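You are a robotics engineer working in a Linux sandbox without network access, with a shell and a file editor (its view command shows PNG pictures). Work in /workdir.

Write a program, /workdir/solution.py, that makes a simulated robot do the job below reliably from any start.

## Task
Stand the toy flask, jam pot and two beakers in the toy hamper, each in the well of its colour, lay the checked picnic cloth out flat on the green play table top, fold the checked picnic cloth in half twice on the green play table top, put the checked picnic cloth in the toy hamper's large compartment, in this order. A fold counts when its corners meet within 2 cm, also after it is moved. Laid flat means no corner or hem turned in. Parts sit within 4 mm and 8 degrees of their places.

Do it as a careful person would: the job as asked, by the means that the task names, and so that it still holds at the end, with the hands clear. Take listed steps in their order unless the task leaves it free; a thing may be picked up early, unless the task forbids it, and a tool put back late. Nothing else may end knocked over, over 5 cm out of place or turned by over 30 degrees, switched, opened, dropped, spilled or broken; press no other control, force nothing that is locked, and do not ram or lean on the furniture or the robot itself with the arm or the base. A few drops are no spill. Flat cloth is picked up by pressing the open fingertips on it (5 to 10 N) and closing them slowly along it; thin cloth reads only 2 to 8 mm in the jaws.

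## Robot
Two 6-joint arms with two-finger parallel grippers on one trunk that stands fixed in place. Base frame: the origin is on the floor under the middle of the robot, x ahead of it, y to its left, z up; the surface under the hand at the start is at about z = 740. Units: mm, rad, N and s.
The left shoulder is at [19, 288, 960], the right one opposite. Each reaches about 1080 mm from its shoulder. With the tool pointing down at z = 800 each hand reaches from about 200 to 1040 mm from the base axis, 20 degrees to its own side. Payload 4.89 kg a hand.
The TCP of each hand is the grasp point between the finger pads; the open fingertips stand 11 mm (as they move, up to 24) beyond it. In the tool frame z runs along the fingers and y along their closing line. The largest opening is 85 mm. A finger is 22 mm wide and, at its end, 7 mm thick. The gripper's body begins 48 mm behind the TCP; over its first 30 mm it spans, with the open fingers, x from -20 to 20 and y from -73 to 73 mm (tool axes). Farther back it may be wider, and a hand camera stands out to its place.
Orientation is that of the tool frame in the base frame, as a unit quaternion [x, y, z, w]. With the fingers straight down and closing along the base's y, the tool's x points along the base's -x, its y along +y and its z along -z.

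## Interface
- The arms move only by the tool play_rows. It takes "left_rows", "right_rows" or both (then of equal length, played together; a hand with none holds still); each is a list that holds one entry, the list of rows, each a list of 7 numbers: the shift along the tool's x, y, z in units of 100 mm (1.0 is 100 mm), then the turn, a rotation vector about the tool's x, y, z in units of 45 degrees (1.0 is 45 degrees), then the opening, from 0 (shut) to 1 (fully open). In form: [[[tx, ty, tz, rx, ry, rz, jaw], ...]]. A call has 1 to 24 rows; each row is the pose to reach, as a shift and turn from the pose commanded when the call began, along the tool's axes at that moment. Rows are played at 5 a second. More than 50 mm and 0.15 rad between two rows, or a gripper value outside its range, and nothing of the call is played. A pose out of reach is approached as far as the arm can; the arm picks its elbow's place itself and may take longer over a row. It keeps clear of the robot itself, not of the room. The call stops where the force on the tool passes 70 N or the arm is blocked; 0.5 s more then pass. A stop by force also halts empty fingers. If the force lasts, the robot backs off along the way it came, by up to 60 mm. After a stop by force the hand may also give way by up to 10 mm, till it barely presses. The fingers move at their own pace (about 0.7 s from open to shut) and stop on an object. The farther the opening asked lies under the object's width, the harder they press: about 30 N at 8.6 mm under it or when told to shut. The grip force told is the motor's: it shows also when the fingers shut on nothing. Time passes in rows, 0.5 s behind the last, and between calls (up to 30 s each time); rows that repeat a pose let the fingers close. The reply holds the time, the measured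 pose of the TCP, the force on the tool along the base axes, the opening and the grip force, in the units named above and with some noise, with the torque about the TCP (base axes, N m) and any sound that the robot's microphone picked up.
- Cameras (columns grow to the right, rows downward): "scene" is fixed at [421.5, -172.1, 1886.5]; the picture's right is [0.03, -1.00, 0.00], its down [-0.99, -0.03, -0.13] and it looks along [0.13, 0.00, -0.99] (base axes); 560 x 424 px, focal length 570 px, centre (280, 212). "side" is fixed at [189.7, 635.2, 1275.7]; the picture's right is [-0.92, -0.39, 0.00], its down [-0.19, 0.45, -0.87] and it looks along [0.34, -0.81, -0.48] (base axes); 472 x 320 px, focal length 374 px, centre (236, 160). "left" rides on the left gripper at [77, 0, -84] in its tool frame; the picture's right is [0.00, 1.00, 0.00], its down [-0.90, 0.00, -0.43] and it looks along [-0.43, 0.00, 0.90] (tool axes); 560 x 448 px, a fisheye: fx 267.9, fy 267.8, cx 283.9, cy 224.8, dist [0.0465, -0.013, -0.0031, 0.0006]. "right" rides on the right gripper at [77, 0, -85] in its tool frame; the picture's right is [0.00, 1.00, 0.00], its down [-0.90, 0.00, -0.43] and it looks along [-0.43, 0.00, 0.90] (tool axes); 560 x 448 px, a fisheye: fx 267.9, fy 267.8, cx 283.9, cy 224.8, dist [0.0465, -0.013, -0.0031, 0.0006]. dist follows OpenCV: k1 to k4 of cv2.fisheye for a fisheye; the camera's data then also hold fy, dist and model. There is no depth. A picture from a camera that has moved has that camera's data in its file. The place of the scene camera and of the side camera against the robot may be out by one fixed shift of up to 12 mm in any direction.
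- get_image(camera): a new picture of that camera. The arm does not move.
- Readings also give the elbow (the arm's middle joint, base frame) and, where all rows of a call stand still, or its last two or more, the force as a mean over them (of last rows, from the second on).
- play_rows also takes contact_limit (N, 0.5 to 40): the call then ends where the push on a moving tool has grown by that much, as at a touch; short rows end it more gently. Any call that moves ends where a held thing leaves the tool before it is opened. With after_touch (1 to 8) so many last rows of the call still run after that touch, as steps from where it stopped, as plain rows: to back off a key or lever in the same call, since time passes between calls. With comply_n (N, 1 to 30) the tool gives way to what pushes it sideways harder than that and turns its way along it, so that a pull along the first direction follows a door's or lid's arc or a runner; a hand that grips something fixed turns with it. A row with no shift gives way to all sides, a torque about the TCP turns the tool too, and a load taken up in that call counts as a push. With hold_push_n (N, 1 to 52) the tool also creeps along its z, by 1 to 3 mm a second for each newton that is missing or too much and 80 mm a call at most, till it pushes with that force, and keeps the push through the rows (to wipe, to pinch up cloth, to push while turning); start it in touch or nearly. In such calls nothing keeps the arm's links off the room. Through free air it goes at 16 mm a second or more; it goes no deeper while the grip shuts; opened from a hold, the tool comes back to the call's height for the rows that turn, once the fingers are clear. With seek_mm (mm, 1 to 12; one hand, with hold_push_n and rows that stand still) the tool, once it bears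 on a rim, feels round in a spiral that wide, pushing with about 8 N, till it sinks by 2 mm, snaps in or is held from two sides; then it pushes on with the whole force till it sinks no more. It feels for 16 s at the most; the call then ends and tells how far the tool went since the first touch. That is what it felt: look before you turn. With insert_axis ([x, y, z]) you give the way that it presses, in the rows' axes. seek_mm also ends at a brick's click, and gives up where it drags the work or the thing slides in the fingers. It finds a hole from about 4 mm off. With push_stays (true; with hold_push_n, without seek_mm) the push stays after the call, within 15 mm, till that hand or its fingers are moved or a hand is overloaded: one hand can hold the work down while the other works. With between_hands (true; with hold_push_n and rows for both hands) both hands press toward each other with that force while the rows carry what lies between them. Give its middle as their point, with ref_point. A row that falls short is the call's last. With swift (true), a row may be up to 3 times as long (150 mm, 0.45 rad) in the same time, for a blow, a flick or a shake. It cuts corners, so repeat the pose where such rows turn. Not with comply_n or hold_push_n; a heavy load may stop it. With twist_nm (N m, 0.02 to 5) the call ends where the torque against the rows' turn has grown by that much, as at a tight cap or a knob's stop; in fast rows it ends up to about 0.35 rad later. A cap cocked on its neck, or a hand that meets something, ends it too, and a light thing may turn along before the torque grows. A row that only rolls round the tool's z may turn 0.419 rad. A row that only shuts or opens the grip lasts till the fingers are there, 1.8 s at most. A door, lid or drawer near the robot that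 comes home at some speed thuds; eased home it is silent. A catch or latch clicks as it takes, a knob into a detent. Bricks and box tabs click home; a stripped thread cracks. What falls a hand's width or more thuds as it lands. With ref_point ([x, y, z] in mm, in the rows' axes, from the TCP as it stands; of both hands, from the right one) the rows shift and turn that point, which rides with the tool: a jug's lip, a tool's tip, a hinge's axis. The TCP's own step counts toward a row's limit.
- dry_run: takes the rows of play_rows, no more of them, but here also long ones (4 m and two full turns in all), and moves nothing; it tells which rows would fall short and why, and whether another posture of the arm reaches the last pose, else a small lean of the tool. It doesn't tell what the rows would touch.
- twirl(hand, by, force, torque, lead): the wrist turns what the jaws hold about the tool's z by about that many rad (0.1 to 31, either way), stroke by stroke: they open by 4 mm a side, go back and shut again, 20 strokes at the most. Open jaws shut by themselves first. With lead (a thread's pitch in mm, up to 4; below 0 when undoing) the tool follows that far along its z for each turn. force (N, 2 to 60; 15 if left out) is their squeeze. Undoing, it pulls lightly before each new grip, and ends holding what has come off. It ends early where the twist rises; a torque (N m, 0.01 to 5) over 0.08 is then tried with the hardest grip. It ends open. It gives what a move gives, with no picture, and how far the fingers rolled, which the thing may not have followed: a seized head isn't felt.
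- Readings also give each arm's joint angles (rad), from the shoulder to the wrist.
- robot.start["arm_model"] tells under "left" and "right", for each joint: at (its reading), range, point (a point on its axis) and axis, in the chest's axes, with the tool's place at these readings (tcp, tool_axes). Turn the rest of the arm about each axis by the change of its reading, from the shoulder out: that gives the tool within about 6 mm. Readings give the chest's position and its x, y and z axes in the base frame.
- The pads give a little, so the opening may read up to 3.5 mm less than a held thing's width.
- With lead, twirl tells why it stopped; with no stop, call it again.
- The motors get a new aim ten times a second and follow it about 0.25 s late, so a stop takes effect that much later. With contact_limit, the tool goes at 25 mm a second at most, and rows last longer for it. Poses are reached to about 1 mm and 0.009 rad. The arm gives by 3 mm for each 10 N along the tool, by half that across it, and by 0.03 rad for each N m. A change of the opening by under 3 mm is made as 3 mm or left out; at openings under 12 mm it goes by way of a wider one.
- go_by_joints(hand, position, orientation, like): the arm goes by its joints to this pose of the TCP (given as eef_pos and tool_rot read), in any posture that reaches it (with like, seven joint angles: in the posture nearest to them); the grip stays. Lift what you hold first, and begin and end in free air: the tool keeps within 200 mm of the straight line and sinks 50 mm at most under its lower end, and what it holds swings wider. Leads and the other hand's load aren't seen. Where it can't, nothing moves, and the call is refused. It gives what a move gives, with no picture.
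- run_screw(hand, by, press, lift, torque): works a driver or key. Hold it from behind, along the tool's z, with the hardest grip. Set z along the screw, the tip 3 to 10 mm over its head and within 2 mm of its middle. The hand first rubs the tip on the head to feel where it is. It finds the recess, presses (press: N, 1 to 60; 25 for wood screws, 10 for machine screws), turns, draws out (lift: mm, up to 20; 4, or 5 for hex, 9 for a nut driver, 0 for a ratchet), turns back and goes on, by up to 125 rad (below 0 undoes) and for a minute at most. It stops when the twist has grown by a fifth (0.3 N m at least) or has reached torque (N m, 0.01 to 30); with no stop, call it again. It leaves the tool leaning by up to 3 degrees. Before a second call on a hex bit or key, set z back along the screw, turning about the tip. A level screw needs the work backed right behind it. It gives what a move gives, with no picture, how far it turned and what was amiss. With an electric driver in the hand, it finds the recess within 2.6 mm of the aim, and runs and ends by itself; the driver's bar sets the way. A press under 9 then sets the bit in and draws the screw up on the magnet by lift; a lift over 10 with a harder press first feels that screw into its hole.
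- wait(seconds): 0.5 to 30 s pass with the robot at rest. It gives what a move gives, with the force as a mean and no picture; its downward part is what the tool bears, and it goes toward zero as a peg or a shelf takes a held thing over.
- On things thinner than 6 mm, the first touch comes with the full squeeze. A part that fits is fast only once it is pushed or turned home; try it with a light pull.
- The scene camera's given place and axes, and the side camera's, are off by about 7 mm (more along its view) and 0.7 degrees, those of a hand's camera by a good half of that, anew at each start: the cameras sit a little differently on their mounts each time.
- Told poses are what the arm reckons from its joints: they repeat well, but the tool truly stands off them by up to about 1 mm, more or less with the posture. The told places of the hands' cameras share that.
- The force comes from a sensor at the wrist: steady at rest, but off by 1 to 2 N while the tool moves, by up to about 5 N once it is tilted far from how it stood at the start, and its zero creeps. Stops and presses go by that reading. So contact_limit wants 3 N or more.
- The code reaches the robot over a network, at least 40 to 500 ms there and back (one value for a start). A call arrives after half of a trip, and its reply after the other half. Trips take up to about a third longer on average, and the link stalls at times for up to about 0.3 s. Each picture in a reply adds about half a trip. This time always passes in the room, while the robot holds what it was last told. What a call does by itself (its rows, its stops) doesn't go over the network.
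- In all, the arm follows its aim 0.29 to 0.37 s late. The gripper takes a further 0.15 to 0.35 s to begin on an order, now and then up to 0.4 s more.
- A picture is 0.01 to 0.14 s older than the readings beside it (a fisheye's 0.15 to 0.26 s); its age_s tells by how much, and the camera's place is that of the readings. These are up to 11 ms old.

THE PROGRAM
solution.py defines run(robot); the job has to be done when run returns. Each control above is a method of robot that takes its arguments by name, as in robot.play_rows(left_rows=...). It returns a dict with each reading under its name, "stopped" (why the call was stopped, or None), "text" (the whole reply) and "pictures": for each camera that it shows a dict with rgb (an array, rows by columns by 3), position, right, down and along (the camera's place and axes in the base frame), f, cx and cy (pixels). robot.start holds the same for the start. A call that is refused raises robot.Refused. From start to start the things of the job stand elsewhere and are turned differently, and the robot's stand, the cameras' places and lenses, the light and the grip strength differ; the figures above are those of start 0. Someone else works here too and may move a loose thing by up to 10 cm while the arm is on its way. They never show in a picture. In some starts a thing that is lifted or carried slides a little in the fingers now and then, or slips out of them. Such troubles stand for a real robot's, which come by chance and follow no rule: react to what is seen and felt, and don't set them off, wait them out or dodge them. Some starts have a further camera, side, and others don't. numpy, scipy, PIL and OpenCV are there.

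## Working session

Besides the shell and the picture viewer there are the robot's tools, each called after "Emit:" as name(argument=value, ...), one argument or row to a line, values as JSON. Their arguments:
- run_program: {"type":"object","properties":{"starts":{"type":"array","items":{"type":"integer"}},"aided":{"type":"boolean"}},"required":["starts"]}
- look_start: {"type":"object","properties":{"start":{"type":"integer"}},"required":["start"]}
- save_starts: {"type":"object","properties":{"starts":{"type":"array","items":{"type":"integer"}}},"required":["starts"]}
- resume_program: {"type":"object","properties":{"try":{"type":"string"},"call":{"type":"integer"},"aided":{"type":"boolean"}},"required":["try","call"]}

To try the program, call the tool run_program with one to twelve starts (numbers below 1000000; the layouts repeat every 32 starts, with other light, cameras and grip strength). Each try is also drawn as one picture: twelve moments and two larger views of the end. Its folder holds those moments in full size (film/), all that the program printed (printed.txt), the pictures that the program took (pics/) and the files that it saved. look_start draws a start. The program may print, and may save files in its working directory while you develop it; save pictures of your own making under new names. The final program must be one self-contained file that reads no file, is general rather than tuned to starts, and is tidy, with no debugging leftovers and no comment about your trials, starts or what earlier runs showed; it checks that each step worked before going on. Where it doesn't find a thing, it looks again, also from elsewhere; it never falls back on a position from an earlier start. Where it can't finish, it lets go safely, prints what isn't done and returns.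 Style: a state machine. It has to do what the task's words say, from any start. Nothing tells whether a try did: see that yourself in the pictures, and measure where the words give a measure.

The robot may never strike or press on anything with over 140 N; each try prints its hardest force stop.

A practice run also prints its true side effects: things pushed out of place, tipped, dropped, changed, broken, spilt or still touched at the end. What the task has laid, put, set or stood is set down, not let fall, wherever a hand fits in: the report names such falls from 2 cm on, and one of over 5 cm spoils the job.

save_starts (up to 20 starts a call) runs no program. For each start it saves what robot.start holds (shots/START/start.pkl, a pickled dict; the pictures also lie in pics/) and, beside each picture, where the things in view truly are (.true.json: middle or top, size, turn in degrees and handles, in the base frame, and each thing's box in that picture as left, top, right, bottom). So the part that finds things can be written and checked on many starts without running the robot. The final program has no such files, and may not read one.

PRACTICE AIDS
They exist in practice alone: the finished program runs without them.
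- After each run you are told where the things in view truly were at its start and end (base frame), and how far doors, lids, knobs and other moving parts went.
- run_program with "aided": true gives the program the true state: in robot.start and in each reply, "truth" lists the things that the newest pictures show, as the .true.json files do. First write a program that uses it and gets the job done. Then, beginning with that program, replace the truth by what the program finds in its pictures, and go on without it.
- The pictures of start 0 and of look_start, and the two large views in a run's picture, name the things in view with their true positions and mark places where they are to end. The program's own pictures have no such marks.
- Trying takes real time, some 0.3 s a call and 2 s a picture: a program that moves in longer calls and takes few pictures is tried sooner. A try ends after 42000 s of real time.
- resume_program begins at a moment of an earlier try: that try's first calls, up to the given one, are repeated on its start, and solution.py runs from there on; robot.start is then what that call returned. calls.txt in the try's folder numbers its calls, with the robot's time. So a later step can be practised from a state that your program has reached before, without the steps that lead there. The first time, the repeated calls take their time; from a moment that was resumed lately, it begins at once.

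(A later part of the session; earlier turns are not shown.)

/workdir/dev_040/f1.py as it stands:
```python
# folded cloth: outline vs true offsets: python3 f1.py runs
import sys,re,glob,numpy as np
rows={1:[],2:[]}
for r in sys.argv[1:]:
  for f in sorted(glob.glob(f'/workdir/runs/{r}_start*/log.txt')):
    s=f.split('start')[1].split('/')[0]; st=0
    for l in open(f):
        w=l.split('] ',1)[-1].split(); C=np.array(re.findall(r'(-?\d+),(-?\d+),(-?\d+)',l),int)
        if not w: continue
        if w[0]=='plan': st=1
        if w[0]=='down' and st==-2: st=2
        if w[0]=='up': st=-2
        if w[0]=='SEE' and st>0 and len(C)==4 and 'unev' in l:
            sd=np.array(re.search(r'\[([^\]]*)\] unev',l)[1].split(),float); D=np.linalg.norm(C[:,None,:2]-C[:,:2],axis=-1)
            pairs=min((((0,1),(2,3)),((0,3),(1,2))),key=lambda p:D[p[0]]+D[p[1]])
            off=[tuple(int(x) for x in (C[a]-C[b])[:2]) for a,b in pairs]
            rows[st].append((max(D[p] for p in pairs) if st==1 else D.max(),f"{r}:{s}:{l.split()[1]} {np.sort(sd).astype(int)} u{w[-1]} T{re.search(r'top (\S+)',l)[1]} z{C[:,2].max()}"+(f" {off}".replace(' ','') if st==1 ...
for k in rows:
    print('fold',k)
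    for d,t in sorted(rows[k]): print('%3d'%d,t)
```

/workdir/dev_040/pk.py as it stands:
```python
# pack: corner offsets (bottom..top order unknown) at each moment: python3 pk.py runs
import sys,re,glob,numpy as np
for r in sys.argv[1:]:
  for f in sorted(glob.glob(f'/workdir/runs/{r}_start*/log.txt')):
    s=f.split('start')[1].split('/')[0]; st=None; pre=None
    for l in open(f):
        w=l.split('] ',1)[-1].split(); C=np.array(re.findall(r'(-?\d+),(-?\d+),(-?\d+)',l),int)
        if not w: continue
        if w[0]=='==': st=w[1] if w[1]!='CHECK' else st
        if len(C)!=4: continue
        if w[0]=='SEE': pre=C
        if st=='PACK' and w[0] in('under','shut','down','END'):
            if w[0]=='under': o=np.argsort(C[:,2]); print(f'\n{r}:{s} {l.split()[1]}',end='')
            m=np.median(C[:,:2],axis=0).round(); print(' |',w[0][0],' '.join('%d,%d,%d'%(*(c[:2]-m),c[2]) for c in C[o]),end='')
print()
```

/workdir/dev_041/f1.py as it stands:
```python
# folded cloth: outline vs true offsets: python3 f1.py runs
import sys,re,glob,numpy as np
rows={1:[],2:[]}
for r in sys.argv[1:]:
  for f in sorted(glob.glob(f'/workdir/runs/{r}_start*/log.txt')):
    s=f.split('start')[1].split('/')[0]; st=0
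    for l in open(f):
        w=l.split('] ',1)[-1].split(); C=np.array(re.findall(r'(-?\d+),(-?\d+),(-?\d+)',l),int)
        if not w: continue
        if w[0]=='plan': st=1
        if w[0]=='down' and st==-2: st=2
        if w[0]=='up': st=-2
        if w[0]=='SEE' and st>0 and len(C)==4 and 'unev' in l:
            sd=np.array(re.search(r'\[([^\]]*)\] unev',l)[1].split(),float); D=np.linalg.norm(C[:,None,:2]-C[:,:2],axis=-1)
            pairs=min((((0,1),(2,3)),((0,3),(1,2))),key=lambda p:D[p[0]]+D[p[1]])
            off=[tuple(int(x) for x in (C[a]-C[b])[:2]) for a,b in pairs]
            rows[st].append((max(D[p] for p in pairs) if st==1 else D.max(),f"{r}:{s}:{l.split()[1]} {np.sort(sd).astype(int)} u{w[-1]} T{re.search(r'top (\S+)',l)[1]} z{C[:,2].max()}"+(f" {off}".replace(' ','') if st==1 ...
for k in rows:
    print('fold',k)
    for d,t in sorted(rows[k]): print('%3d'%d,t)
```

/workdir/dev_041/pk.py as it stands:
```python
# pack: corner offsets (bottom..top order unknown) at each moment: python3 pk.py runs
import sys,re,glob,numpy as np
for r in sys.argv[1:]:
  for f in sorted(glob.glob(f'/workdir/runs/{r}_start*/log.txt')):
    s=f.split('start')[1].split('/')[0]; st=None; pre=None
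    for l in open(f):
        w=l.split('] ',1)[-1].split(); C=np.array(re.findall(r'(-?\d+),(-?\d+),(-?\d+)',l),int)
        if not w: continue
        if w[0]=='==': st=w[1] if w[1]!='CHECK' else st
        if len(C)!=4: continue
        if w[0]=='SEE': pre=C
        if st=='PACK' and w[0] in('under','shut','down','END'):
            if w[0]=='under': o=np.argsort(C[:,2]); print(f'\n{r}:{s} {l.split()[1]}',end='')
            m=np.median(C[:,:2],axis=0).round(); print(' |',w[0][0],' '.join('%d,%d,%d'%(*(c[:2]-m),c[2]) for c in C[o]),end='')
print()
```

```bash
cd /workdir/dev; cat > L.sh <<'E'
python3 lz.py "$@" | sed 's/ o\[[^]]*\]//; s/ w[0-9./]*//; s/ under .*| up/ ..up/; s/\/1.0//g' | sed -E 's/ -?[0-9]+,-?[0-9]+,-?[0-9]+//g' | cut -c1-220
E
sh L.sh 041 142 143 88 98 62 64; python3 pk.py 041; python3 f1.py 041
```

```text
--- 142 >p25 .27^59
96s LAY 3  c1.2 @150 >p29 .5^37
146s LAY 3 -/0.0  c4.8 @-180 str273 >p34 .69^22
202s LAY 0 3/0.7  c4.1 @0 str212 >p39 .92^14 277 u10 z5 P03:40 >p41 .94^14 286 u10 z5 P32 >p43 .95^15 285 u9 z4 U-:8 >p45 .96^15 286 u13 z12 P21:70 >p47 .96^15 289 u11 z14
327s FOLD1 c3.1 @0 >p49 .51^8 S4 b6.0 sl >p52 .52^7 S5 sl >p54 .52^8 S6
    ..up p60 95 ^133 | down p62 [1.2, 1.6] ^21 >p63 .25^19 S11 b2.0 sl >p66 .24^19 S12
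    under p70 [60.0, 60.4] ^19 | shut p72 [4.4, 1.6] ^34 | down p74 [4.0, 1.2] ^36
537s END open 0.25 top 37 [0.86, 0.82, 0.8, 0.88] share 0.24 [151. 129. 145. 144.] unev 11.9 [2.2 8.7] S57 >p77 .25^37
542s LAY -/0.9  c1.1 @119 >p82 .31^41
590s LAY 2/0.9  c1.1 @119 >p86 .37^30
643s LAY 0/0.8  c1.2 @149 >p90 .42^33
696s LAY 0/0.9 -/0.0  c4.7 @-180 str272 >p95 .69^19
755s LAY 3 -/0.9  c4.6 @0 str197 >p100 .75^20 P-- >p101 .78^23 P-- >p103 .79^23 P--E:40 >p105 .82^21 221 u13 z18 P30:70 >p107 .81^18 217 u11 z17 U2:10 >p109 .81^18 217 u11 z17
910s LAY 3 2  c9.4 @-180 >p112 .92^14 281 u12 z11 P12 >p114 .94^14 287 u8 z12
977s FOLD1 c2.3 @0 >p116 .51^15 S9 b10.0 sl >p119 .51^16 S9 sl >p121 .51^16 S8
    ..up p127 50 ^137 | down p129 [1.6, 2.0] ^23 >p130 .26^16 S9 b6.0 sl >p133 .26^16 S10 sl >p135 .24^16 S10
    under p139 [60.4, 60.4] ^15 | shut p141 [3.6, 11.2] ^24 !! stopped in row 9 (left hand): the held thing left the tool; the comman >p142 .24^19 S7 sl >p143 .25^13 S8 sl >p145 .25^12 S8 sl >p147 .25^13 S9
    under p150 [60.4, 60.4] ^13 | shut p152 [3.6, 4.4] ^21 | down p154 [2.8, 3.6] ^35
1264s END open 0.26 top 18 [0.88, 0.82, 0.79, 0.89] share 0.25 [148. 141. 144. 143.] unev 5.8 [-2.9 -0.8] S14
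--- 143 !! the yellow beaker is not between the jaws >p28 .3^65
114s LAY -/0.9  c0.9 @119 >p32 .33^50
170s LAY 2/0.9  c1.0 @104 >p36 .27^33
223s LAY -/0.9 -/0.0  c4.6 @-90 str176 >p41 .41^40
292s LAY 0  c0.8 @119 >p45 .49^28
338s LAY 0 -/0.0  c5.2 @-180 str307 >p50 .52^27
402s LAY -  c1.0 @104 >p54 .4^26
463s LAY -/0.8  c1.3 @119 !! stopped in row 12 (right hand): the held thing left the tool; the comm >p57 .22^75
508s LAY -  c1.4 @119 >p61 .41^32
563s LAY - -/0.0  c5.3 @89 str209 >p66 .6^37
623s LAY -/0.4 1/0.3  c4.6 @-90 str97 >p72 .61^34
695s LAY -/0.5 -  c5.0 @-180 str194 >p77 .64^22
766s LAY -/0.0 1/0.0  c5.3 @-90 str120 >p83 .7^25
839s LAY - -/0.1  c5.5 @-180 str184 >p89 .67^24
907s LAY - -/0.8  c7.6 @-180 >p93 .67^22
973s LAY - -/0.7  c4.9 @-180 str183 >p98 .62^29
1049s LAY 2  c0.9 @119 >p102 .35^29
1092s LAY 0/0.1  c1.0 @104 >p106 .35^38
1152s Not done: lay the cloth out flat; fold the cloth in half; fold the cloth in half again; put the cloth in the hamper.
--- 88 >p25 .21^66
86s LAY 1/0.7  c0.8 @75 >p29 .54^31
130s LAY 1 -/0.2  c2.3 @0 str224 >p34 .74^19
185s LAY 0 1  c5.2 @60 >p36 .95^16 280 u10 z5 P21:40 >p38 .97^11 289 u8 z5
255s FOLD1 c2.4 @0 >p40 .5^15 S5 b11.0 sl >p43 .51^9 S2 sl >p45 .52^10 S4
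    ..up p51 0 ^136 | down p53 [2.3, 2.0] ^22 >p54 .25^13 S6 b3.0 sl >p57 .27^13 S6 sl >p59 .26^7 S6
    under p63 [60.3, 60.3] ^14 | shut p65 [4.9, 0.0] ^32 !! the jaws have missed a layer of the cloth >p66 .22^11 S6 sl >p68 .26^14 S5 sl >p70 .26^14 S5 sl >p72 .26^14 S6 sl >p74 .25^8 S7
    under p78 [60.3, 60.3] ^14 | shut p80 [8.1, 0.0] ^32 !! the jaws have missed a layer of the cloth >p81 .23^11 S6 sl >p83 .25^15 S8 sl >p85 .26^15 S7 sl >p87 .26^14 S8 sl >p89 .26^8 S7
    under p93 [60.3, 60.3] ^13 | shut p95 [8.1, 0.0] ^32 !! the jaws have missed a layer of the cloth >p96 .23^8 S8 sl >p98 .25^14 S8 sl >p100 .27^13 S8 sl >p102 .26^8 S8
    under p106 [60.3, 60.3] ^13 | shut p108 [3.2, 0.0] ^33 !! the jaws have missed a layer of the cloth >p109 .22^10 S7x S6x
694s LAY -  c0.8 @74 >p114 .37^31
734s LAY - -/0.5  c2.5 @-180 str188 >p119 .45^26
794s LAY 0  c0.8 @74 >p123 .45^28
838s LAY 0 -/0.0  c3.9 @-180 str243 >p128 .43^31
896s LAY 1 0/0.0  c2.0 @0 str175 >p133 .74^28 P-- >p134 .77^27 P3- >p135 .78^24 P-- >p136 .85^25 249 u19 z2 P-0 >p137 .86^17 243 u18 z2 P21 >p138 .86^17 242 u18 z2 U3:9 >p139 .86^17 245 u17 z2 P-0:70 >p140 .85^17 239 u22
1136s Not done: lay the cloth out flat; fold the cloth in half; fold the cloth in half again; put the cloth in the hamper.
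--- 98 >p25 .2^56
89s LAY 1/0.9  c0.5 @135 >p29 .45^34
135s LAY -/0.4 -/0.0  c2.2 @0 str211 >p34 .7^19
194s LAY 0 1/0.6  c2.0 @0 !! the left hand fell short of its pose >p35 .27^35
240s LAY 0/0.8  c0.4 @134 >p39 .46^26
285s LAY 0/0.0 -/0.0  c1.2 @0 str245 >p44 .66^23
347s LAY 2 3  c2.4 @-75 str196 >p49 .91^18 277 u7 z11 P2- >p51 .94^16 278 u8 z11 P10 >p53 .95^11 284 u5 z9 P03 >p55 .96^11 288 u6 z7
448s FOLD1 c0.3 @0 >p57 .51^12 S12 b7.0 sl >p60 .5^11 S10 sl >p62 .5^11 S13
    ..up p68 0 ^135 | down p70 [1.6, 1.6] ^21 >p71 .26^20 S126 b14.0 S122x
572s LAY -  c0.5 @134 >p77 .23^32
618s LAY 2  c0.5 @74 >p82 .4^31
665s LAY 0/0.0 -/0.0  c1.9 @-90 str244 >p87 .64^22 >p88 .64^22
731s LAY 2 3  c1.9 @0 str224 >p93 .93^14 280 u6 z4 P21 >p95 .95^14 280 u5 z4 P10 >p97 .95^10 281 u5 z4 P03 >p99 .97^11 290 u5 z4
840s FOLD1 c0.3 @0 >p101 .51^13 S10 b8.0 sl >p104 .5^13 S11 sl >p106 .5^13 S12
    under p109 ^13 | shut p111 [0.0, 1.9] ^18 !! the jaws have missed a layer of the cloth >p112 .49^14 S12 sl >p114 .49^14 S12 sl >p116 .5^13 S10 sl >p118 .52^13 S9 sl >p120 .51^14 S9
    ..up p126 0 ^140 | down p128 [1.6, 1.9] ^30 >p129 .26^26 S173 b12.0 S167x
1071s LAY -  c0.6 @149 >p134 .23^55
1115s Not done: lay the cloth out flat; fold the cloth in half; fold the cloth in half again; put the cloth in the hamper.
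--- 62 >p25 .22^65
110s LAY 3/0.6  c0.9 @150 >p29 .38^30
161s LAY 1  c0.9 @29 >p33 .45^34
219s LAY -/0.0 -/0.0  c1.9 @0 str249 >p38 .63^22
282s LAY 2 -/0.0  c1.9 @-180 str183 >p43 .91^20 281 u30 z5 P-0 >p44 .92^20 285 u29 z5 P-2 >p45 .93^16 287 u29 z4 P2- >p46 .93^13 283 u31 z4 P-0 >p47 .94^12 287 u33 z4
420s LAY 2 -/0.0  c1.2 @0 str205 >p50 .94^15 283 u31 z5 P0- >p51 .95^12 289 u28 z5 U-:10 >p52 .96^12 287 u30 z4 P1-E:40 >p53 .95^12 287 u28 z2 P0- >p54 .96^11 291 u27 z2 U-:26 >p55 .97^9 291 u24 z2
557s LAY 3 2  c2.6 @0 >p57 .95^14 282 u10 z4 P12 >p59 .97^12 280 u8 z5 P30 >p61 .98^11 292 u7 z4 U1:6 >p63 .98^11 292 u7 z4 U3:7 >p65 .98^10 292 u7 z4
672s FOLD1 c0.5 @0 >p67 .52^13 S8 b9.0 sl >p70 .53^12 S8 sl >p72 .51^12 S9
    ..up p78 0 ^141 | down p80 [2.0, 2.0] ^23 >p81 .25^16 S12 b6.0 sl >p84 .26^16 S10 sl >p86 .25^11 S10
    under p90 [60.1, 60.1] ^11 | shut p92 [3.5, 4.8] ^21 | down p94 [3.3, 4.4] ^37
871s END open 0.26 top 17 [0.91, 0.8, 0.74, 0.81] share 0.25 [144. 145. 142. 140.] unev 4.6 [-1.6  9.8] S11
--- 64 >p25 .23^59
99s LAY 1/0.9  c0.5 @119 >p29 .43^41
145s LAY 1 -/0.3  c1.8 @-90 str258 >p34 .83^22 298 u95 z13
206s LAY 2 3  c0.5 @-1 >p36 .95^15 287 u14 z6 U-:14 >p37 .97^8 291 u12 z8
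263s LAY 1 2  c0.6 @0 >p40 .97^10 292 u7 z10 U-:7 >p42 .98^19 293 u6 z19
333s FOLD1 c0.3 @0 >p44 .5^18 S18 b12.0 sl >p47 .52^14 S14 sl >p49 .51^14 >p50 .51^14 S26
    ..up p56 0 ^138 | down p58 [2.3, 2.0] ^28 >p59 .27^15 S20x S9x
456s LAY -  c0.5 @149 >p63 .38^30
503s LAY 3 2/0.0  c0.9 @0 str200 >p68 .8^28 236 u12 z3 P2- >p70 .87^16 247 u14 z3 P-0 >p72 .87^19 259 u16 z3 P1- >p73 .86^19 249 u14 z3 P-1 >p75 .87^17 247 u12 z3 U3:9 >p77 .86^17 247 u12 z3 U-:6 >p79 .87^20 232 u9 z3
657s LAY 3 2/0.3  c0.5 @0 str213 >p83 .87^25 260 u13 z3 P10 >p85 .87^26 266 u7 z3 P10 >p87 .87^25 268 u7 z3 P3- >p89 .88^18 262 u12 z3 P2- >p91 .9^17 262 u11 z8 P32 >p93 .89^17 261 u9 z4 U0:6 >p95 .89^17 262 u10 z4
812s LAY 3 0  c3.8 @-90 >p98 .87^17 267 u30 z2 P0- >p99 .91^17 277 u27 z3 P0- >p100 .92^17 284 u29 z3 P2- >p101 .92^15 279 u30 z2 P-0 >p102 .92^15 280 u31 z2 P-2 >p103 .92^14 278 u30 z2 U-:25 >p104 .92^13 278 u31 z2 U-:3
972s LAY 2 -/0.0  c1.2 @-1 str222 >p108 .83^22 265 u39 z13
1020s LAY -/0.9 -/0.0  c0.7 @-1 str211 >p111 .85^20 253 u12 z12 P-- >p113 .87^20 265 u14 z9 P2- >p114 .89^22 264 u17 z9 P-3 >p115 .89^22 268 u19 z9 P2- >p116 .89^21 264 u23 z9 P-- >p117 .89^18 265 u19 z9
1159s Not done: lay the cloth out flat; fold the cloth in half; fold the cloth in half again; put the cloth in the hamper.

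041:100 p81 | u 4,3,1 2,4,4 -1,-5,8 -5,-3,10 | s 2,3,1 1,5,5 -2,-4,8 -5,-4,9 | d 3,5,5 4,7,9 -4,-4,8 -11,-6,10 | E 3,5,5 5,7,9 -3,-4,6 -10,-6,7
041:105 p71 | u -2,-3,1 -2,-5,2 4,4,4 2,3,10 | s -1,-3,1 0,-5,2 5,4,5 1,3,11 | d -2,-5,5 3,-3,6 3,4,8 -2,3,14 | E -3,-5,5 2,-3,6 2,4,9 -3,3,16
041:142 p70 | u 1,-3,1 0,-1,2 -1,8,3 -7,0,7 | s 0,-8,1 0,-6,2 0,9,3 -10,5,7 | d 5,2,5 -7,-14,5 -5,-2,6 14,37,14 | E 5,2,5 -7,-14,5 -4,-2,6 15,38,14
041:142 p139 | u 4,-1,2 1,-1,2 -7,0,5 0,2,5 | s -1,-1,1 1,0,2 -4,0,3 1,4,4
041:142 p150 | u -1,0,2 1,0,2 -6,-1,3 0,4,5 | s 0,-1,2 2,0,3 -6,-2,4 0,3,5 | d 2,-2,7 7,4,9 -6,-3,11 -2,1,10 | E 2,-2,6 7,4,8 -6,-2,8 -2,2,9
041:62 p90 | u 3,4,1 -1,-6,1 -2,-3,2 2,3,5 | s 3,4,1 0,-5,1 -1,-2,2 1,1,5 | d -2,4,8 3,-2,5 2,3,6 -8,-2,10 | E -2,4,7 3,-3,5 2,2,6 -7,-2,9
041:88 p63 | u 0,3,1 -3,1,1 3,0,1 0,-1,3 | s 2,1,1 -1,0,1 3,-2,1 -2,-1,4
041:88 p78 | u 1,2,1 -1,0,1 3,0,1 -3,-1,4 | s 1,2,1 -1,1,1 2,0,2 -5,0,4
041:88 p93 | u 2,2,1 -1,1,1 3,0,2 -4,-1,4 | s 1,0,1 -2,0,1 1,-2,2 -6,-1,4
041:88 p106 | u 1,2,1 -2,1,1 1,0,2 -6,-1,4 | s 2,1,1 -1,1,1 1,-1,2 -5,0,4
fold 1
  3 041:142:p49 [146 149 292 302] u6.1 T8 z3[(1,2),(-3,2)]
  4 041:105:p48 [148 151 293 298] u7.0 T13 z13[(-2,3),(4,1)]
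  4 041:100:p58 [147 151 296 299] u4.8 T14 z14[(2,-4),(-2,-3)]
  5 041:64:p44 [150 153 298 298] u7.9 T18 z18[(-5,-1),(-1,-5)]
  5 041:88:p40 [150 151 295 298] u6.2 T15 z2[(0,-1),(5,-1)]
  5 041:67:p112 [147 151 295 299] u9.9 T13 z8[(-5,-2),(1,-3)]
  6 041:48:p104 [150 151 299 302] u13.6 T12 z7[(1,4),(6,1)]
  7 041:69:p49 [146 151 297 299] u6.2 T11 z1[(0,-2),(-4,-6)]
  8 041:62:p67 [147 152 297 298] u5.0 T13 z2[(-8,1),(3,5)]
  8 041:142:p116 [148 149 299 300] u10.6 T15 z6[(2,-8),(2,-7)]
  9 041:67:p73 [146 151 297 298] u5.7 T13 z2[(-2,-1),(1,9)]
 10 041:98:p101 [147 148 296 301] u4.2 T13 z3[(0,-6),(-1,-10)]
 12 041:98:p57 [146 148 290 307] u6.5 T12 z8[(-4,5),(1,-12)]
 15 041:48:p62 [148 149 299 301] u7.4 T14 z4[(-1,-10),(-8,-13)]
 16 041:67:p44 [149 150 299 309] u12.0 T18 z2[(-5,-8),(12,12)]
fold 2
  6 041:88:p54 [147 148 149 154] u4.5 T13 z4
  8 041:142:p130 [148 149 150 151] u5.3 T16 z6
 10 041:100:p72 [148 149 150 153] u8.7 T15 z11
 10 041:105:p62 [146 148 151 151] u4.0 T14 z11
 11 041:142:p63 [149 150 150 152] u4.7 T19 z7
 11 041:62:p81 [147 148 148 152] u5.8 T16 z5
 19 041:64:p59 [150 152 155 166] u16.0 T15 z7
 22 041:67:p87 [143 150 156 169] u21.2 T23 z11
 24 041:69:p63 [148 151 153 166] u12.4 T16 z2
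 37 041:67:p136 [148 151 151 168] u13.7 T22 z7
125 041:98:p71 [144 151 153 154] u4.1 T20 z7
162 041:48:p119 [150 151 153 153] u8.2 T27 z8
172 041:98:p129 [139 147 158 160] u17.3 T26 z15
```

```bash
cd /workdir/dev; sh L.sh 041 67 48 108 105 69 100
```

```text
--- 67 !! the yellow beaker is nothere it was >p27 .22^64
105s LAY 3  c1.2 @150 >p31 .71^30
157s LAY 3 -/0.2  c3.3 @-90 str219 >p34 .92^23 268 u14 z12 P-1 >p36 .98^14 287 u16 z2 U-:15 >p37 .98^13 293 u10 z2
243s LAY 2 1  c2.0 @0 >p40 .96^12 279 u12 z1 P01 >p42 .97^8 291 u5 z1
312s FOLD1 c0.4 @0 >p44 .5^18 S17 b15.0
356s LAY 0  c0.7 @149 >p50 .28^44
405s LAY -/0.7  c1.1 @119 >p54 .4^39
464s LAY 0  c0.8 @149 >p58 .43^30
513s LAY -/0.5 -/0.0  c2.5 @-180 str251 >p63 .68^33
576s LAY 3 2  c1.6 @0 >p67 .96^12 287 u7 z1 U0:7 >p69 .96^11 288 u6 z1 U2:6 >p71 .97^11 289 u6 z1
651s FOLD1 c0.4 @0 >p73 .51^13 S9 b6.0 sl >p76 .53^11 S8 sl >p78 .52^10 S9
    ..up p84 0 ^138 | down p86 [1.6, 1.6] ^23 >p87 .27^23 S24x S6x
772s LAY -  c0.6 @134 >p91 .26^25
816s LAY 0/0.1  c0.8 @119 >p95 .28^40
864s LAY 2  c0.7 @119 >p99 .29^31
912s LAY -  c0.6 @119 >p103 .46^29
953s LAY 2 3  c0.7 @0 >p107 .94^13 277 u15 z8 P21 >p108 .95^13 285 u13 z8 U2:8 >p110 .96^13 285 u8 z9
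1032s FOLD1 c0.4 @0 >p112 .51^13 S9 b9.0 sl >p115 .52^13 S9 sl >p117 .5^13 >p118 .5^13 S13
    under p121 [50.5, 50.5] ^13 | shut p123 [1.9, 0.0] ^15 !! the jaws have missed a layer of the cloth >p124 .51^15 S16 sl >p125 .52^15 S11 sl >p126 .5^15 >p127 .5^15 S17
    ..up p133 0 ^137 | down p135 [1.9, 1.6] ^24 >p136 .26^22 S38x S13x
1230s Not done: lay the cloth out flat; fold the cloth in half; fold the cloth in half again; put the cloth in the hamper.
--- 48 >p25 .21^70
88s LAY -  c1.1 @119 >p29 .29^47
135s LAY 0 -/0.0  c1.5 @0 str161 >p34 .66^41
188s LAY 0 1  c4.9 @-90 >p38 .9^26 270 u10 z10 P03 >p40 .92^17 270 u10 z5 P10 >p42 .92^15 277 u10 z8 P10 >p44 .93^16 278 u8 z9 P03 >p46 .93^16 278 u8 z9 U1:7 >p48 .93^16 278 u8 z9 U3:7 >p50 .94^17 280 u9 z10
334s LAY 2 3  c0.6 @-2 >p53 .93^14 279 u20 z7 P03 >p54 .93^15 282 u24 z6 P03 >p55 .93^14 283 u21 z6 P32 >p56 .95^14 285 u17 z4 U1:6 >p57 .96^14 285 u17 z4 U3:14 >p58 .97^10 290 u7 z8 U2:6 >p60 .97^10 290 u7 z8
477s FOLD1 c0.3 @0 >p62 .51^14 S15 b13.0
513s LAY 0  c0.6 @149 >p68 .29^36
557s LAY -/0.9  c0.7 @119 >p72 .36^41
610s LAY 0  c0.8 @119 >p76 .36^24
673s LAY -/0.6 -/0.0  c1.2 @0 str225 >p81 .4^26
726s LAY -  c0.6 @119 >p85 .42^32
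771s LAY 3  c0.6 @149 >p89 .42^43
814s LAY 3/0.7 -/0.2  c1.8 @-180 str171 >p94 .68^31
886s LAY 0 1/0.9  c0.8 @0 >p98 .94^12 284 u8 z9 P03 >p100 .95^10 288 u8 z9 U1:7 >p102 .95^10 290 u5 z9
962s FOLD1 c0.3 @-2 >p104 .5^12 S8 b9.0 sl >p107 .5^18 S9 sl >p109 .5^11 >p110 .5^11 S17
    ..up p116 0 ^142 | down p118 [1.8, 2.1] ^30 >p119 .26^27 S162 b9.0 S162x
1091s LAY 2  c0.6 @119 >p125 .26^43
1135s Not done: lay the cloth out flat; fold the cloth in half; fold the cloth in half again; put the cloth in the hamper.
--- 108 >p25 .23^58
101s LAY 3/0.9  c0.9 @150 >p29 .33^38
151s LAY -/0.6  c0.7 @119 >p33 .38^29
202s LAY -/0.3 -/0.0  c2.6 @-180 str179 >p38 .35^35
261s LAY 0/0.0 -/0.0  c3.3 @-180 str198 >p43 .3^27
316s LAY 0/0.3 2/0.0  c3.3 @14 str280 >p48 .42^22
384s LAY 2/0.0  c0.6 @119 >p52 .33^28
433s LAY 2/0.0 -/0.1  c2.0 @-180 str186 >p57 .37^26
493s LAY 0/0.8 -/0.0  c3.5 @-180 str200 >p62 .29^36
551s LAY 0/0.4 -/0.0  c3.1 @-165 !! stopped in row 9 (right hand): the held thing left the tool; the comma >p65 .22^50
612s LAY -/0.7  c0.9 @119 >p69 .3^48
663s LAY -/0.5  c0.6 @119 >p73 .35^37
715s LAY 2/0.7  c1.0 @119 >p77 .32^44
778s LAY 2/0.4 -/0.0  c2.9 @74 str247 >p82 .46^37
839s LAY 2/0.5 3/0.0  c3.0 @-165 str169 >p87 .68^31
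897s LAY 1 -/0.9  c2.7 @0 str136 >p92 .8^25 237 u16 z21 P-1:70 >p93 .8^22 255 u15 z19 P-1 >p94 .82^23 254 u15 z21 P23 >p95 .85^16 244 u12 z13 P3- >p97 .86^14 239 u10 z13 P12 >p99 .87^14 239 u8 z13 P23 >p101 .86^14 239 u1
1078s LAY 2 1  c2.9 @0 w8.7 >p106 .95^17 282 u13 z15 P01 >p108 .96^16 291 u13 z15 U-:12 >p110 .96^16 288 u11 z14
1165s Not done: lay the cloth out flat; fold the cloth in half; fold the cloth in half again; put the cloth in the hamper.
--- 105 >p27 .25^58
107s LAY -/0.9  c0.7 @119 >p31 .4^43
162s LAY 1  c0.8 @119 >p35 .46^35
228s LAY 1 -/0.0  c2.7 @0 str250 >p40 .77^23
288s LAY 0 1/0.6  c2.3 @0 >p42 .95^15 281 u7 z15 P21 >p44 .96^15 288 u6 z15 U3:6 >p46 .96^11 289 u6 z11
365s FOLD1 c0.3 @0 >p48 .51^13 S10 b7.0 sl >p51 .53^13 S9 sl >p53 .5^11 S10
    ..up p59 0 ^134 | down p61 [1.7, 2.0] ^23 >p62 .26^14 S12 b4.0 sl >p65 .26^14 S12 sl >p67 .26^11 S12
    under p71 [60.4, 60.4] ^11 | shut p73 [5.6, 6.3] ^19 | down p75 [5.0, 3.3] ^33
561s END open 0.25 top 19 [0.85, 0.81, 0.75, 0.91] share 0.25 [143. 147. 144. 138.] unev 4.2 [2.8 2.1] S14
--- 69 >p25 .21^63
96s LAY 1  c0.7 @119 >p29 .43^36
146s LAY 3/0.0 -/0.0  c4.0 @-180 str290 >p34 .55^26
212s LAY 2 -/0.9  c4.0 @74 str154 >p39 .75^27 P-- >p40 .8^29 P-- >p41 .82^26 231 u36 z1
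320s LAY 0 -/0.9  c5.7 @-90 >p43 .92^14 275 u38 z1
376s LAY 3 0  c3.7 @0 >p45 .94^16 280 u16 z1 P10 >p46 .97^16 283 u16 z1 U-:15 >p47 .98^10 287 u9 z3
450s FOLD1 c0.8 @0 >p49 .5^11 S7 b6.0 sl >p52 .5^12 S8 sl >p54 .5^13 S7
    ..up p60 0 ^140 | down p62 [1.6, 2.5] ^25 >p63 .27^16 S25x S7x
586s LAY -  c0.7 @119 >p68 .23^40
637s LAY 1  c1.0 @119 >p73 .5^47
688s LAY -/0.3 -/0.0  c3.1 @-180 str205 >p78 .79^26
747s LAY 2 3/0.9  c3.7 @0 !! the cloth has slipped out of the jaws >p79 .21^44
787s LAY -/0.5  c0.8 @119 >p83 .32^42
840s LAY -/0.0  c0.6 @119 >p87 .31^42
887s LAY 0/0.9  c1.0 @104 >p91 .24^46
938s LAY -/0.0  c0.8 @119 >p95 .47^30
1000s LAY - -/0.0  c3.1 @-180 str186 >p100 .55^32
1061s LAY - -/0.0  c3.4 @-180 str196 >p105 .67^25
1129s Not done: lay the cloth out flat; fold the cloth in half; fold the cloth in half again; put the cloth in the hamper.
--- 100 >p27 .23^76
117s LAY 1  c0.6 @105 >p31 .46^33
170s LAY 0 -/0.1  c3.0 @0 str241 >p36 .87^15 234 u22 z15 P-- >p37 .91^11 256 u26 z10 P-- >p38 .91^11 254 u24 z10 P0-:70 >p39 .91^11 254 u25 z10 U0:9 >p40 .92^11 252 u24 z10 U-:23 >p41 .92^11 255 u25 z10
316s LAY 1 2  c5.5 @-90 >p43 .91^17 280 u31 z9 P0- >p44 .93^12 278 u28 z10 P-2 >p45 .94^13 285 u27 z9 P0- >p46 .96^12 284 u30 z9 P-2 >p47 .95^12 288 u29 z9 U-:29 >p48 .94^12 289 u33 z9
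454s LAY 0 1  c3.6 @0 >p50 .93^12 281 u14 z10 P03 >p52 .96^12 283 u10 z10 P21 >p54 .97^10 291 u8 z10 U0:8 >p56 .97^10 290 u9 z10
547s FOLD1 c0.4 @0 >p58 .51^14 S13 b6.0 sl >p61 .51^16 S16 sl >p63 .49^16 S16
    ..up p69 0 ^135 | down p71 [1.9, 1.9] ^20 >p72 .26^15 S14 b3.0 sl >p75 .27^14 S14 sl >p77 .26^11 S14
    under p81 [59.9, 60.5] ^16 | shut p83 [4.3, 11.1] ^18 | down p85 [2.4, 11.1] ^40
772s END open 0.27 top 20 [0.85, 0.81, 0.8, 0.93] share 0.26 [146. 154. 141. 145.] unev 10.9 [-1.9 -6.6] S20
```

```bash
cd /workdir/dev; cat f2.py f3.py | head -60; for x in "67 84" "67 133" "69 60" "64 56" "98 68" "98 126" "48 116" "62 78" "105 59"; do set -- $x; echo "== $1"; grep -B12 -A3 "p$2 .* up " ../runs/041_start$1/log.txt | grep -E "SEE|felt|under|shut|slid |up |down|edge" | sed 's/^\[[0-9]* //; s/ open [0-9.]*//; s/share.*True//' | cut -c1-170; done
```

```text
import sys,re,glob,numpy as np
for r in sys.argv[1:]:
  for f in sorted(glob.glob(f'/workdir/runs/{r}_start*/log.txt')):
    s=f.split('start')[1].split('/')[0]; st=None; rec={}
    for l in open(f):
        w=l.split('] ',1)[-1].split()
        C=np.array(re.findall(r'(-?\d+),(-?\d+),(-?\d+)',l),int)
        if not w: continue
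        if w[0]=='==': st=w[1]
        if st=='FOLD_TWICE' and w[0]=='slid': rec['slid']=l.split('slid')[1].strip()
        if len(C)!=4: continue
        if w[0]=='SEE' and 'down' not in rec: rec['pre']=C
        if st=='FOLD_TWICE' and w[0] in('under','shut','up','down'): rec[w[0]]=C; rec[w[0]+'p']=l.split()[1]
        if st=='FOLD_TWICE' and w[0]=='up': rec['drawn']=w[1]
        if w[0]=='SEE' and 'down' in rec:
            o=np.argsort(rec['pre'][:,0]); n,fa=o[:2],o[2:]; F=lambda K:K[fa,:2].mean(0)
            rel=lambda K:' '.join('%3d,%3d,%2d'%(*(K[i,:2]-F(K)),K[i,2]) for i in n)
            side='L' if rec['pre'][n,1].mean()>float(re.search(r'edge \[ *\S+ +(\S+?) *\]',''.join(x for x in open(f) if 'edge [' in x))[1]) else 'R'
            print(r,s,side,rec['downp'],'dr',rec['drawn'],'tug',(F(rec['up'])-F(rec['pre'])).round().astype(int),'len',rec['pre'][fa,0].mean()-rec['pre'][n,0],'| down',rel(rec['down']),'| after',rel(C),'far moved',(F(C)-F(rec['up'])).round().astype(int),re.search(r'top \d+',l)[0],'|',rec.get('slid','')[5:]); rec={}
# fold-2 error split: python3 f3.py runs
import sys,re; A=sys.argv[1:]; sys.argv=sys.argv[:1]
from vs import *
def tip(r,s,k):
    d=f'/workdir/runs/{int(r):03d}_start{s}'; S=pickle.load(open(d+'/shots.pkl','rb'))
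    al=sorted(f for f in glob.glob(d+'/pics/*.png') if '/000_' not in f)[-len(S['shots']):]; P=loadpic(al[k])
    ri,dn,a=(np.array(P[x],float) for x in('right','down','along')); X=-.9*dn-.43*a; Z=-.43*dn+.9*a
    return np.array(P['position'])-77*unit(X)+(84.5+24)*unit(Z)
for r in A:
  for f in sorted(glob.glob(f'/workdir/runs/{r}_start*/log.txt')):
    s=f.split('start')[1].split('/')[0]; st=None; rec={}
    for l in open(f):
        w=l.split('] ',1)[-1].split(); C=np.array(re.findall(r'(-?\d+),(-?\d+),(-?\d+)',l),int)
        if not w: continue
        if w[0]=='==': st=w[1]
        if st=='FOLD_TWICE' and w[0]=='felt': rec['felt']=rec.get('felt','')+' '+w[2][0]+w[6]
        if len(C)!=4: continue
        if w[0]=='SEE' and 'down' not in rec: rec['pre']=C
        if st=='FOLD_TWICE' and w[0] in('shut','down'):
            k=int(l.split()[1][1:]); rec[w[0]]=(C,np.array([tip(r,s,k-1),tip(r,s,k)]))
        if w[0]=='SEE' and 'down' in rec:
            o=np.argsort(rec['pre'][:,0]); n,fa=o[:2],o[2:]
            C1,T1=rec['shut']; C2,T2=rec['down']; h=int(abs(T1[:,1]-C1[n,1].mean()).argmin())
            print(r,s,'LR'[h],'felt',rec.get('felt'),'| beyond at shut',(T1[h,0]-C1[n,0]).round(),'at down',(C2[n,0]-T2[h,0]).round(),'tip-far',(T2[h,0]-C2[fa,0]).round(),'| spring',C[n,0]-C2[n,0],'end',(C[n,0]-C[fa,0].mean()).round()); rec={}
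== 67
p76 709s] edge [ 475.8 -235. ] overhang [-11.6 -10.9] None
p78 726s] SEE 463,-309,-3 748,-306,2 757,-307,1 463,-307,-4 top 10  [289. 147. 290. 148.] unev 9.5
p78 726s] edge [ 475.9 -235. ] overhang [17.2 18.1] [299.6 300.3]
p79 738s] felt left True x 471.4 off -4.9 [2.4, -1.1, 1.8]
p79 741s] felt right True x 473.8 off -1.7 [-2.0, 1.6, 1.4]
p81 744s]   under [50.5, 50.0] 463,-309,-3 748,-306,2 757,-307,1 463,-307,-4 top 10
p83 747s]   shut [1.6, 1.6] 460,-306,12 738,-300,2 747,-302,1 462,-303,9 top 20
p84 752s] slid 0.46 [[-12.0, 6.0], [-9.0, 6.0]]
p84 752s] up 0 609,-307,137 739,-300,2 748,-301,1 609,-303,135 top 138
p86 758s]   down [1.6, 1.6] 744,-303,22 753,-299,1 759,-299,1 744,-300,19 top 23
p87 772s] SEE 754,-320,11 756,-299,2 761,-299,1 757,-315,9 top 23  [143. 169. 156. 150.] unev 21.2
== 67
p125 1163s] edge [ 476.1 -235. ] overhang [-4.  -8.6] None
p126 1179s] SEE 751,-314,9 462,-299,9 464,-303,-7 752,-310,1 top 15 share 0.52 False [294. 147. 299. 147.] unev 13.5
p127 1181s] SEE 751,-314,9 462,-299,9 464,-303,-7 752,-310,1 top 15  [294. 148. 299. 147.] unev 13.3
p127 1181s] edge [ 475.6 -235. ] overhang [16.8 17.2] [301.6 294.9]
p128 1194s] felt left True x 471.7 off -4.3 [2.2, -1.1, 1.7]
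p128 1197s] felt right True x 473.2 off -2.0 [-2.2, 1.3, 1.4]
p130 1199s]   under [50.5, 50.5] 751,-314,9 462,-299,9 464,-303,-7 752,-310,1 top 15
p132 1203s]   shut [1.9, 1.6] 749,-314,9 461,-299,10 461,-300,10 749,-310,1 top 15
p133 1208s] slid 0.46 [[-1.5, 3.0], [-1.5, 3.0]]
p133 1208s] up 0 749,-314,9 607,-305,135 607,-304,137 749,-310,1 top 137
p135 1214s]   down [1.9, 1.6] 752,-313,5 745,-306,18 748,-306,19 751,-310,1 top 24
p136 1228s] SEE 753,-319,7 764,-283,1 768,-295,1 752,-313,1 top 22  [151. 148. 168. 151.] unev 13.7
== 69
p52 522s] edge [ 576.5 -285. ] overhang [-10.1 -13.3] None
p54 540s] SEE 857,-379,2 563,-377,-2 562,-370,-2 855,-379,1 top 13  [294. 149. 302. 146.] unev 9.2
p54 540s] edge [ 577. -285.] overhang [17.3 17.7] [299.8 300.2]
p55 552s] felt left True x 571.8 off -5.4 [-1.6, -1.9, 1.4]
p55 555s] felt right True x 574.0 off -2.6 [-0.5, 0.2, -0.5]
p57 558s]   under [50.5, 50.5] 857,-379,2 563,-376,-2 562,-370,-3 855,-379,1 top 13
p59 562s]   shut [1.9, 1.9] 834,-386,1 563,-372,15 560,-367,9 829,-387,1 top 25
p60 567s] slid 0.40 [[-19.5, -7.6], [-25.5, -7.4]]
p60 567s] up 0 834,-386,1 710,-381,140 710,-374,138 829,-387,1 top 140
p62 572s]   down [1.6, 2.5] 842,-384,5 824,-394,25 830,-388,20 836,-386,1 top 25
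p63 586s] SEE 843,-385,1 832,-407,1 831,-403,2 836,-387,1 top 16  [153. 166. 148. 151.] unev 12.4
== 64
p47 389s] edge [ 424.4 -185.1] overhang [-12.6 -11.5] None
p49 406s] SEE 705,-114,1 706,-119,1 418,-118,-12 413,-117,14 top 14 share 0.53 False [301. 150. 299. 149.] unev 12.3
p50 408s] SEE 705,-114,1 706,-119,1 418,-118,-12 413,-117,14 top 14  [302. 150. 298. 149.] unev 13.0
p50 408s] edge [ 424.2 -185.1] overhang [18.  17.5] [299.3 301.3]
p51 421s] felt left True x 422.3 off -2.2 [0.2, -0.9, -0.2]
p51 425s] felt right True x 422.2 off -1.7 [-1.7, 1.6, -0.8]
p53 427s]   under [50.1, 50.1] 705,-114,1 706,-119,1 417,-121,-12 413,-118,14 top 14
p55 431s]   shut [2.0, 2.0] 693,-112,1 695,-116,1 413,-120,8 413,-113,15 top 24
p56 436s] slid 0.46 [[-13.5, 4.5], [-13.5, 4.5]]
p56 436s] up 0 693,-112,1 695,-116,1 557,-117,133 558,-108,136 top 138
p58 442s]   down [2.3, 2.0] 693,-112,2 695,-116,1 684,-114,20 683,-108,28 top 28
p59 456s] SEE 694,-108,1 695,-112,1 688,-100,7 689,-93,1 top 15  [152. 155. 166. 150.] unev 16.0
== 98
p60 509s] edge [ 325.4 -185. ] overhang [ -9.5 -13. ] None
p62 525s] SEE 607,-119,8 602,-122,1 312,-111,-8 319,-114,2 top 11  [292. 147. 299. 148.] unev 9.5
p62 525s] edge [ 325.6 -185. ] overhang [19.6 19.1] [305.2 295.2]
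p63 537s] felt left True x 321.9 off -4.3 [1.8, 1.8, -2.5]
p63 540s] felt right True x 312.5 off -2.7 [0.7, -0.6, -0.8]
p65 542s]   under [50.4, 50.4] 607,-119,8 602,-122,1 313,-113,-8 319,-114,4 top 11
p67 546s]   shut [1.6, 1.6] 601,-122,8 598,-125,1 311,-112,11 322,-117,14 top 16
p68 551s] slid 0.50 [[-6.0, -1.4], [-3.0, -1.6]]
p68 551s] up 0 601,-121,8 597,-124,1 461,-116,133 519,-220,14 top 135
p70 556s]   down [1.6, 1.6] 602,-122,5 597,-124,1 600,-120,21 527,-223,3 top 21
p71 569s] SEE 602,-122,6 597,-124,1 604,-129,7 527,-223,2 top 20  [144. 151. 153. 154.] unev 4.1
== 98
p118 1008s] edge [ 325.3 -185. ] overhang [-14.5 -15.6] None
p120 1024s] SEE 308,-114,-6 595,-112,2 603,-109,1 313,-111,-6 top 14  [147. 284. 148. 288.] unev 10.2
p120 1024s] edge [ 325.6 -185. ] overhang [17.6 18.1] [296.3 297.2]
p121 1036s] felt left True x 321.8 off -4.4 [0.7, 1.3, -2.8]
p121 1039s] felt right True x 313.1 off -2.0 [1.9, -1.4, -0.7]
p123 1042s]   under [50.4, 50.4] 308,-114,-6 595,-112,2 603,-109,1 313,-111,-6 top 14
p125 1045s]   shut [1.6, 1.9] 294,-126,-5 578,-114,3 588,-113,1 309,-127,-23 top 19
p126 1050s] slid 0.45 [[-17.9, -1.7], [-6.1, -1.3]]
p126 1050s] up 0 453,-133,140 575,-112,2 585,-110,1 413,-258,41 top 140
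p128 1055s]   down [1.6, 1.9] 599,-124,8 577,-110,2 585,-110,1 492,-255,17 top 30
p129 1069s] SEE 604,-133,5 576,-110,2 585,-110,1 491,-255,15 top 26  [147. 139. 158. 160.] unev 17.3
== 48
p107 1024s] edge [ 473.9 -185.1] overhang [-11.2 -16. ] None
p109 1041s] SEE 756,-120,1 466,-119,-10 459,-110,2 752,-119,8 top 11 share 0.54 False [299. 152. 302. 146.] unev 4.3
p110 1042s] SEE 756,-120,1 466,-119,-10 459,-110,2 752,-119,8 top 11  [300. 153. 299. 146.] unev 5.4
p110 1042s] edge [ 473.4 -185.1] overhang [18.2 17.2] [300.8 299.9]
p111 1055s] felt left True x 472.1 off -1.9 [-1.5, -1.9, 1.7]
p111 1058s] felt right True x 473.4 off 0.5 [-1.7, 0.6, 0.3]
p113 1061s]   under [50.4, 50.4] 756,-120,1 466,-119,-10 459,-110,2 752,-119,8 top 11
p115 1064s]   shut [1.8, 2.1] 752,-119,1 473,-125,-12 458,-114,8 746,-117,9 top 19
p116 1069s] slid 0.48 [[-9.1, 5.5], [9.1, 6.5]]
p116 1069s] up 0 748,-116,1 533,-217,41 607,-119,137 742,-115,9 top 142
p118 1074s]   down [1.8, 2.1] 749,-115,1 650,-246,10 744,-114,19 743,-115,6 top 30
p119 1088s] SEE 749,-116,1 652,-245,8 759,-123,1 744,-116,4 top 27  [153. 151. 153. 150.] unev 8.2
== 62
p70 730s] edge [ 425.4 -285. ] overhang [-10.4 -12.9] None
p72 748s] SEE 407,-355,0 698,-358,2 703,-361,1 408,-346,0 top 12  [290. 145. 290. 149.] unev 9.4
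p72 748s] edge [ 425.2 -285. ] overhang [19.5 17.2] [300.9 298.4]
p73 761s] felt left True x 422.2 off -3.3 [-0.8, 1.9, 2.2]
p73 764s] felt right True x 423.3 off -1.8 [-2.1, 0.8, 1.6]
p75 767s]   under [49.9, 49.9] 407,-355,0 698,-358,2 703,-361,1 408,-346,0 top 12
p77 770s]   shut [2.0, 1.5] 406,-352,12 682,-359,2 686,-362,1 408,-346,6 top 21
p78 775s] slid 0.45 [[-13.5, 0.0], [-13.5, 0.0]]
p78 775s] up 0 560,-356,141 683,-359,2 687,-362,1 559,-349,136 top 141
p80 781s]   down [2.0, 2.0] 693,-362,21 689,-359,2 689,-362,1 693,-355,15 top 23
p81 796s] SEE 694,-351,1 689,-359,2 689,-361,1 695,-352,5 top 16  [148. 147. 148. 152.] unev 5.8
== 105
p51 425s] edge [ 526.3 -185. ] overhang [-12.5  -9.2] None
p53 442s] SEE 512,-255,1 805,-253,1 806,-256,1 513,-256,11 top 11  [150. 288. 146. 288.] unev 4.2
p53 442s] edge [ 526.3 -185. ] overhang [17.8 17. ] [299.  297.9]
p54 454s] felt left True x 522.7 off -3.7 [-1.6, 0.5, 0.1]
p54 458s] felt right True x 523.0 off -3.2 [1.1, -0.5, -1.3]
p56 461s]   under [50.5, 50.5] 512,-255,1 805,-253,1 806,-256,1 513,-256,11 top 11
p58 464s]   shut [2.0, 1.7] 511,-254,6 796,-247,1 796,-249,1 512,-259,11 top 19
p59 469s] slid 0.61 [[-11.9, 8.9], [-3.1, 9.1]]
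p59 469s] up 0 660,-250,132 801,-246,1 801,-248,1 660,-257,134 top 134
p61 475s]   down [1.7, 2.0] 802,-239,15 801,-246,1 802,-248,2 797,-244,20 top 23
p62 489s] SEE 804,-239,11 801,-245,1 801,-246,2 806,-237,5 top 14  [151. 148. 151. 146.] unev 4.0
```

```bash
cd /workdir/dev; cat pz.py pp.py rs.py; python3 pz.py 4 41:69:56,57,58,59 41:98:122,123,124,125 41:88:62,63,64,65
```

```text
# zoom on the jaws: python3 pz.py ncols run:start:idx,..
import sys; A=sys.argv[1:]; sys.argv=sys.argv[:1]
from vs import *
ims=[]
for a in A[1:]:
    r,s,ks=a.split(':')
    for k in ks.split(','):
        v,h,table,sh=shot(r,s,int(k)); im=np.clip(v.rgb,0,255).astype(np.uint8).copy(); t=tcl(sh); P=[v.project(p) for p in t.get('own_corners',[])]
        c=np.array([284,270]) if norm(v.position-t['own_corners'][0])<200 else np.clip(np.mean(P,axis=0),[95,75],[465,373]).astype(int)
        im=cv2.resize(im[c[1]-75:c[1]+75,c[0]-95:c[0]+95],None,fx=2,fy=2,interpolation=cv2.INTER_CUBIC)
        for p in P: cv2.circle(im,tuple(int(x) for x in 2*(p-c+[95,75])),3,(0,0,255),1)
        cv2.putText(im,f'{s}:p{k}',(3,14),0,.5,(255,255,0),1); ims.append(im)
mont(ims,int(A[0]),'/workdir/dev/m.png',1.0)
# raw pictures: python3 pp.py ncols scale run:start:idx,..
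import sys; A=sys.argv[1:]; sys.argv=sys.argv[:1]
from vs import *
ims=[]
for a in A[2:]:
    r,s,ks=a.split(':')
    for k in ks.split(','):
        v,h,table,sh=shot(r,s,int(k)); im=np.clip(v.rgb,0,255).astype(np.uint8).copy(); im=cv2.resize(im,(560,448)) if im.shape[1]!=560 or im.shape[0]!=448 else im; t=tcl(sh)
        for p in t.get('own_corners',[]): cv2.circle(im,tuple(int(x) for x in v.project(p)*[560/v.rgb.shape[1],448/v.rgb.shape[0]]),4,(0,0,255),1)
        cv2.putText(im,f'{s}:p{k}',(3,18),0,.7,(255,255,0),2); ims.append(im)
mont(ims,int(A[0]),'/workdir/dev/m.png',float(A[1]))
# build solution.py for a resume: python3 rs.py run start STATE [extra.py]   (extra may define exp(job))
import sys,pickle,os,numpy as np
r,s,state=int(sys.argv[1]),sys.argv[2],sys.argv[3]
K=pickle.load(open(f'/workdir/runs/{r:03d}_start{s}/shots.pkl','rb'))['keep']
src=f'''

def _init(self, robot, plain=Job.__init__):
    robot.start = dict(robot.start, pictures={{}}); plain(self, robot)
    hamper = Frame(np.array({list(map(float,K['hamper'][0]))}), {float(K['hamper'][1])})
    self.room = Room(Frame(hamper.origin + [75, -268], 0.0), hamper); self.arms.mount_error = np.array({list(map(float,K['cal']))})
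    KEEP.update(cal=self.arms.mount_error, hamper=tuple(hamper))
    if "{state}" != "STAND_TOYS": self.room.stood = list(TOYS)
Job.__init__ = _init
Job.survey = lambda self: exp(self) or State.{state}
def exp(job): pass
'''
for f in sys.argv[4:]: src+=open('/workdir/dev/'+f).read()
open('/workdir/dev/_rs.py','w').write(src); os.system('sh /workdir/dev/b.sh _rs.py')
```

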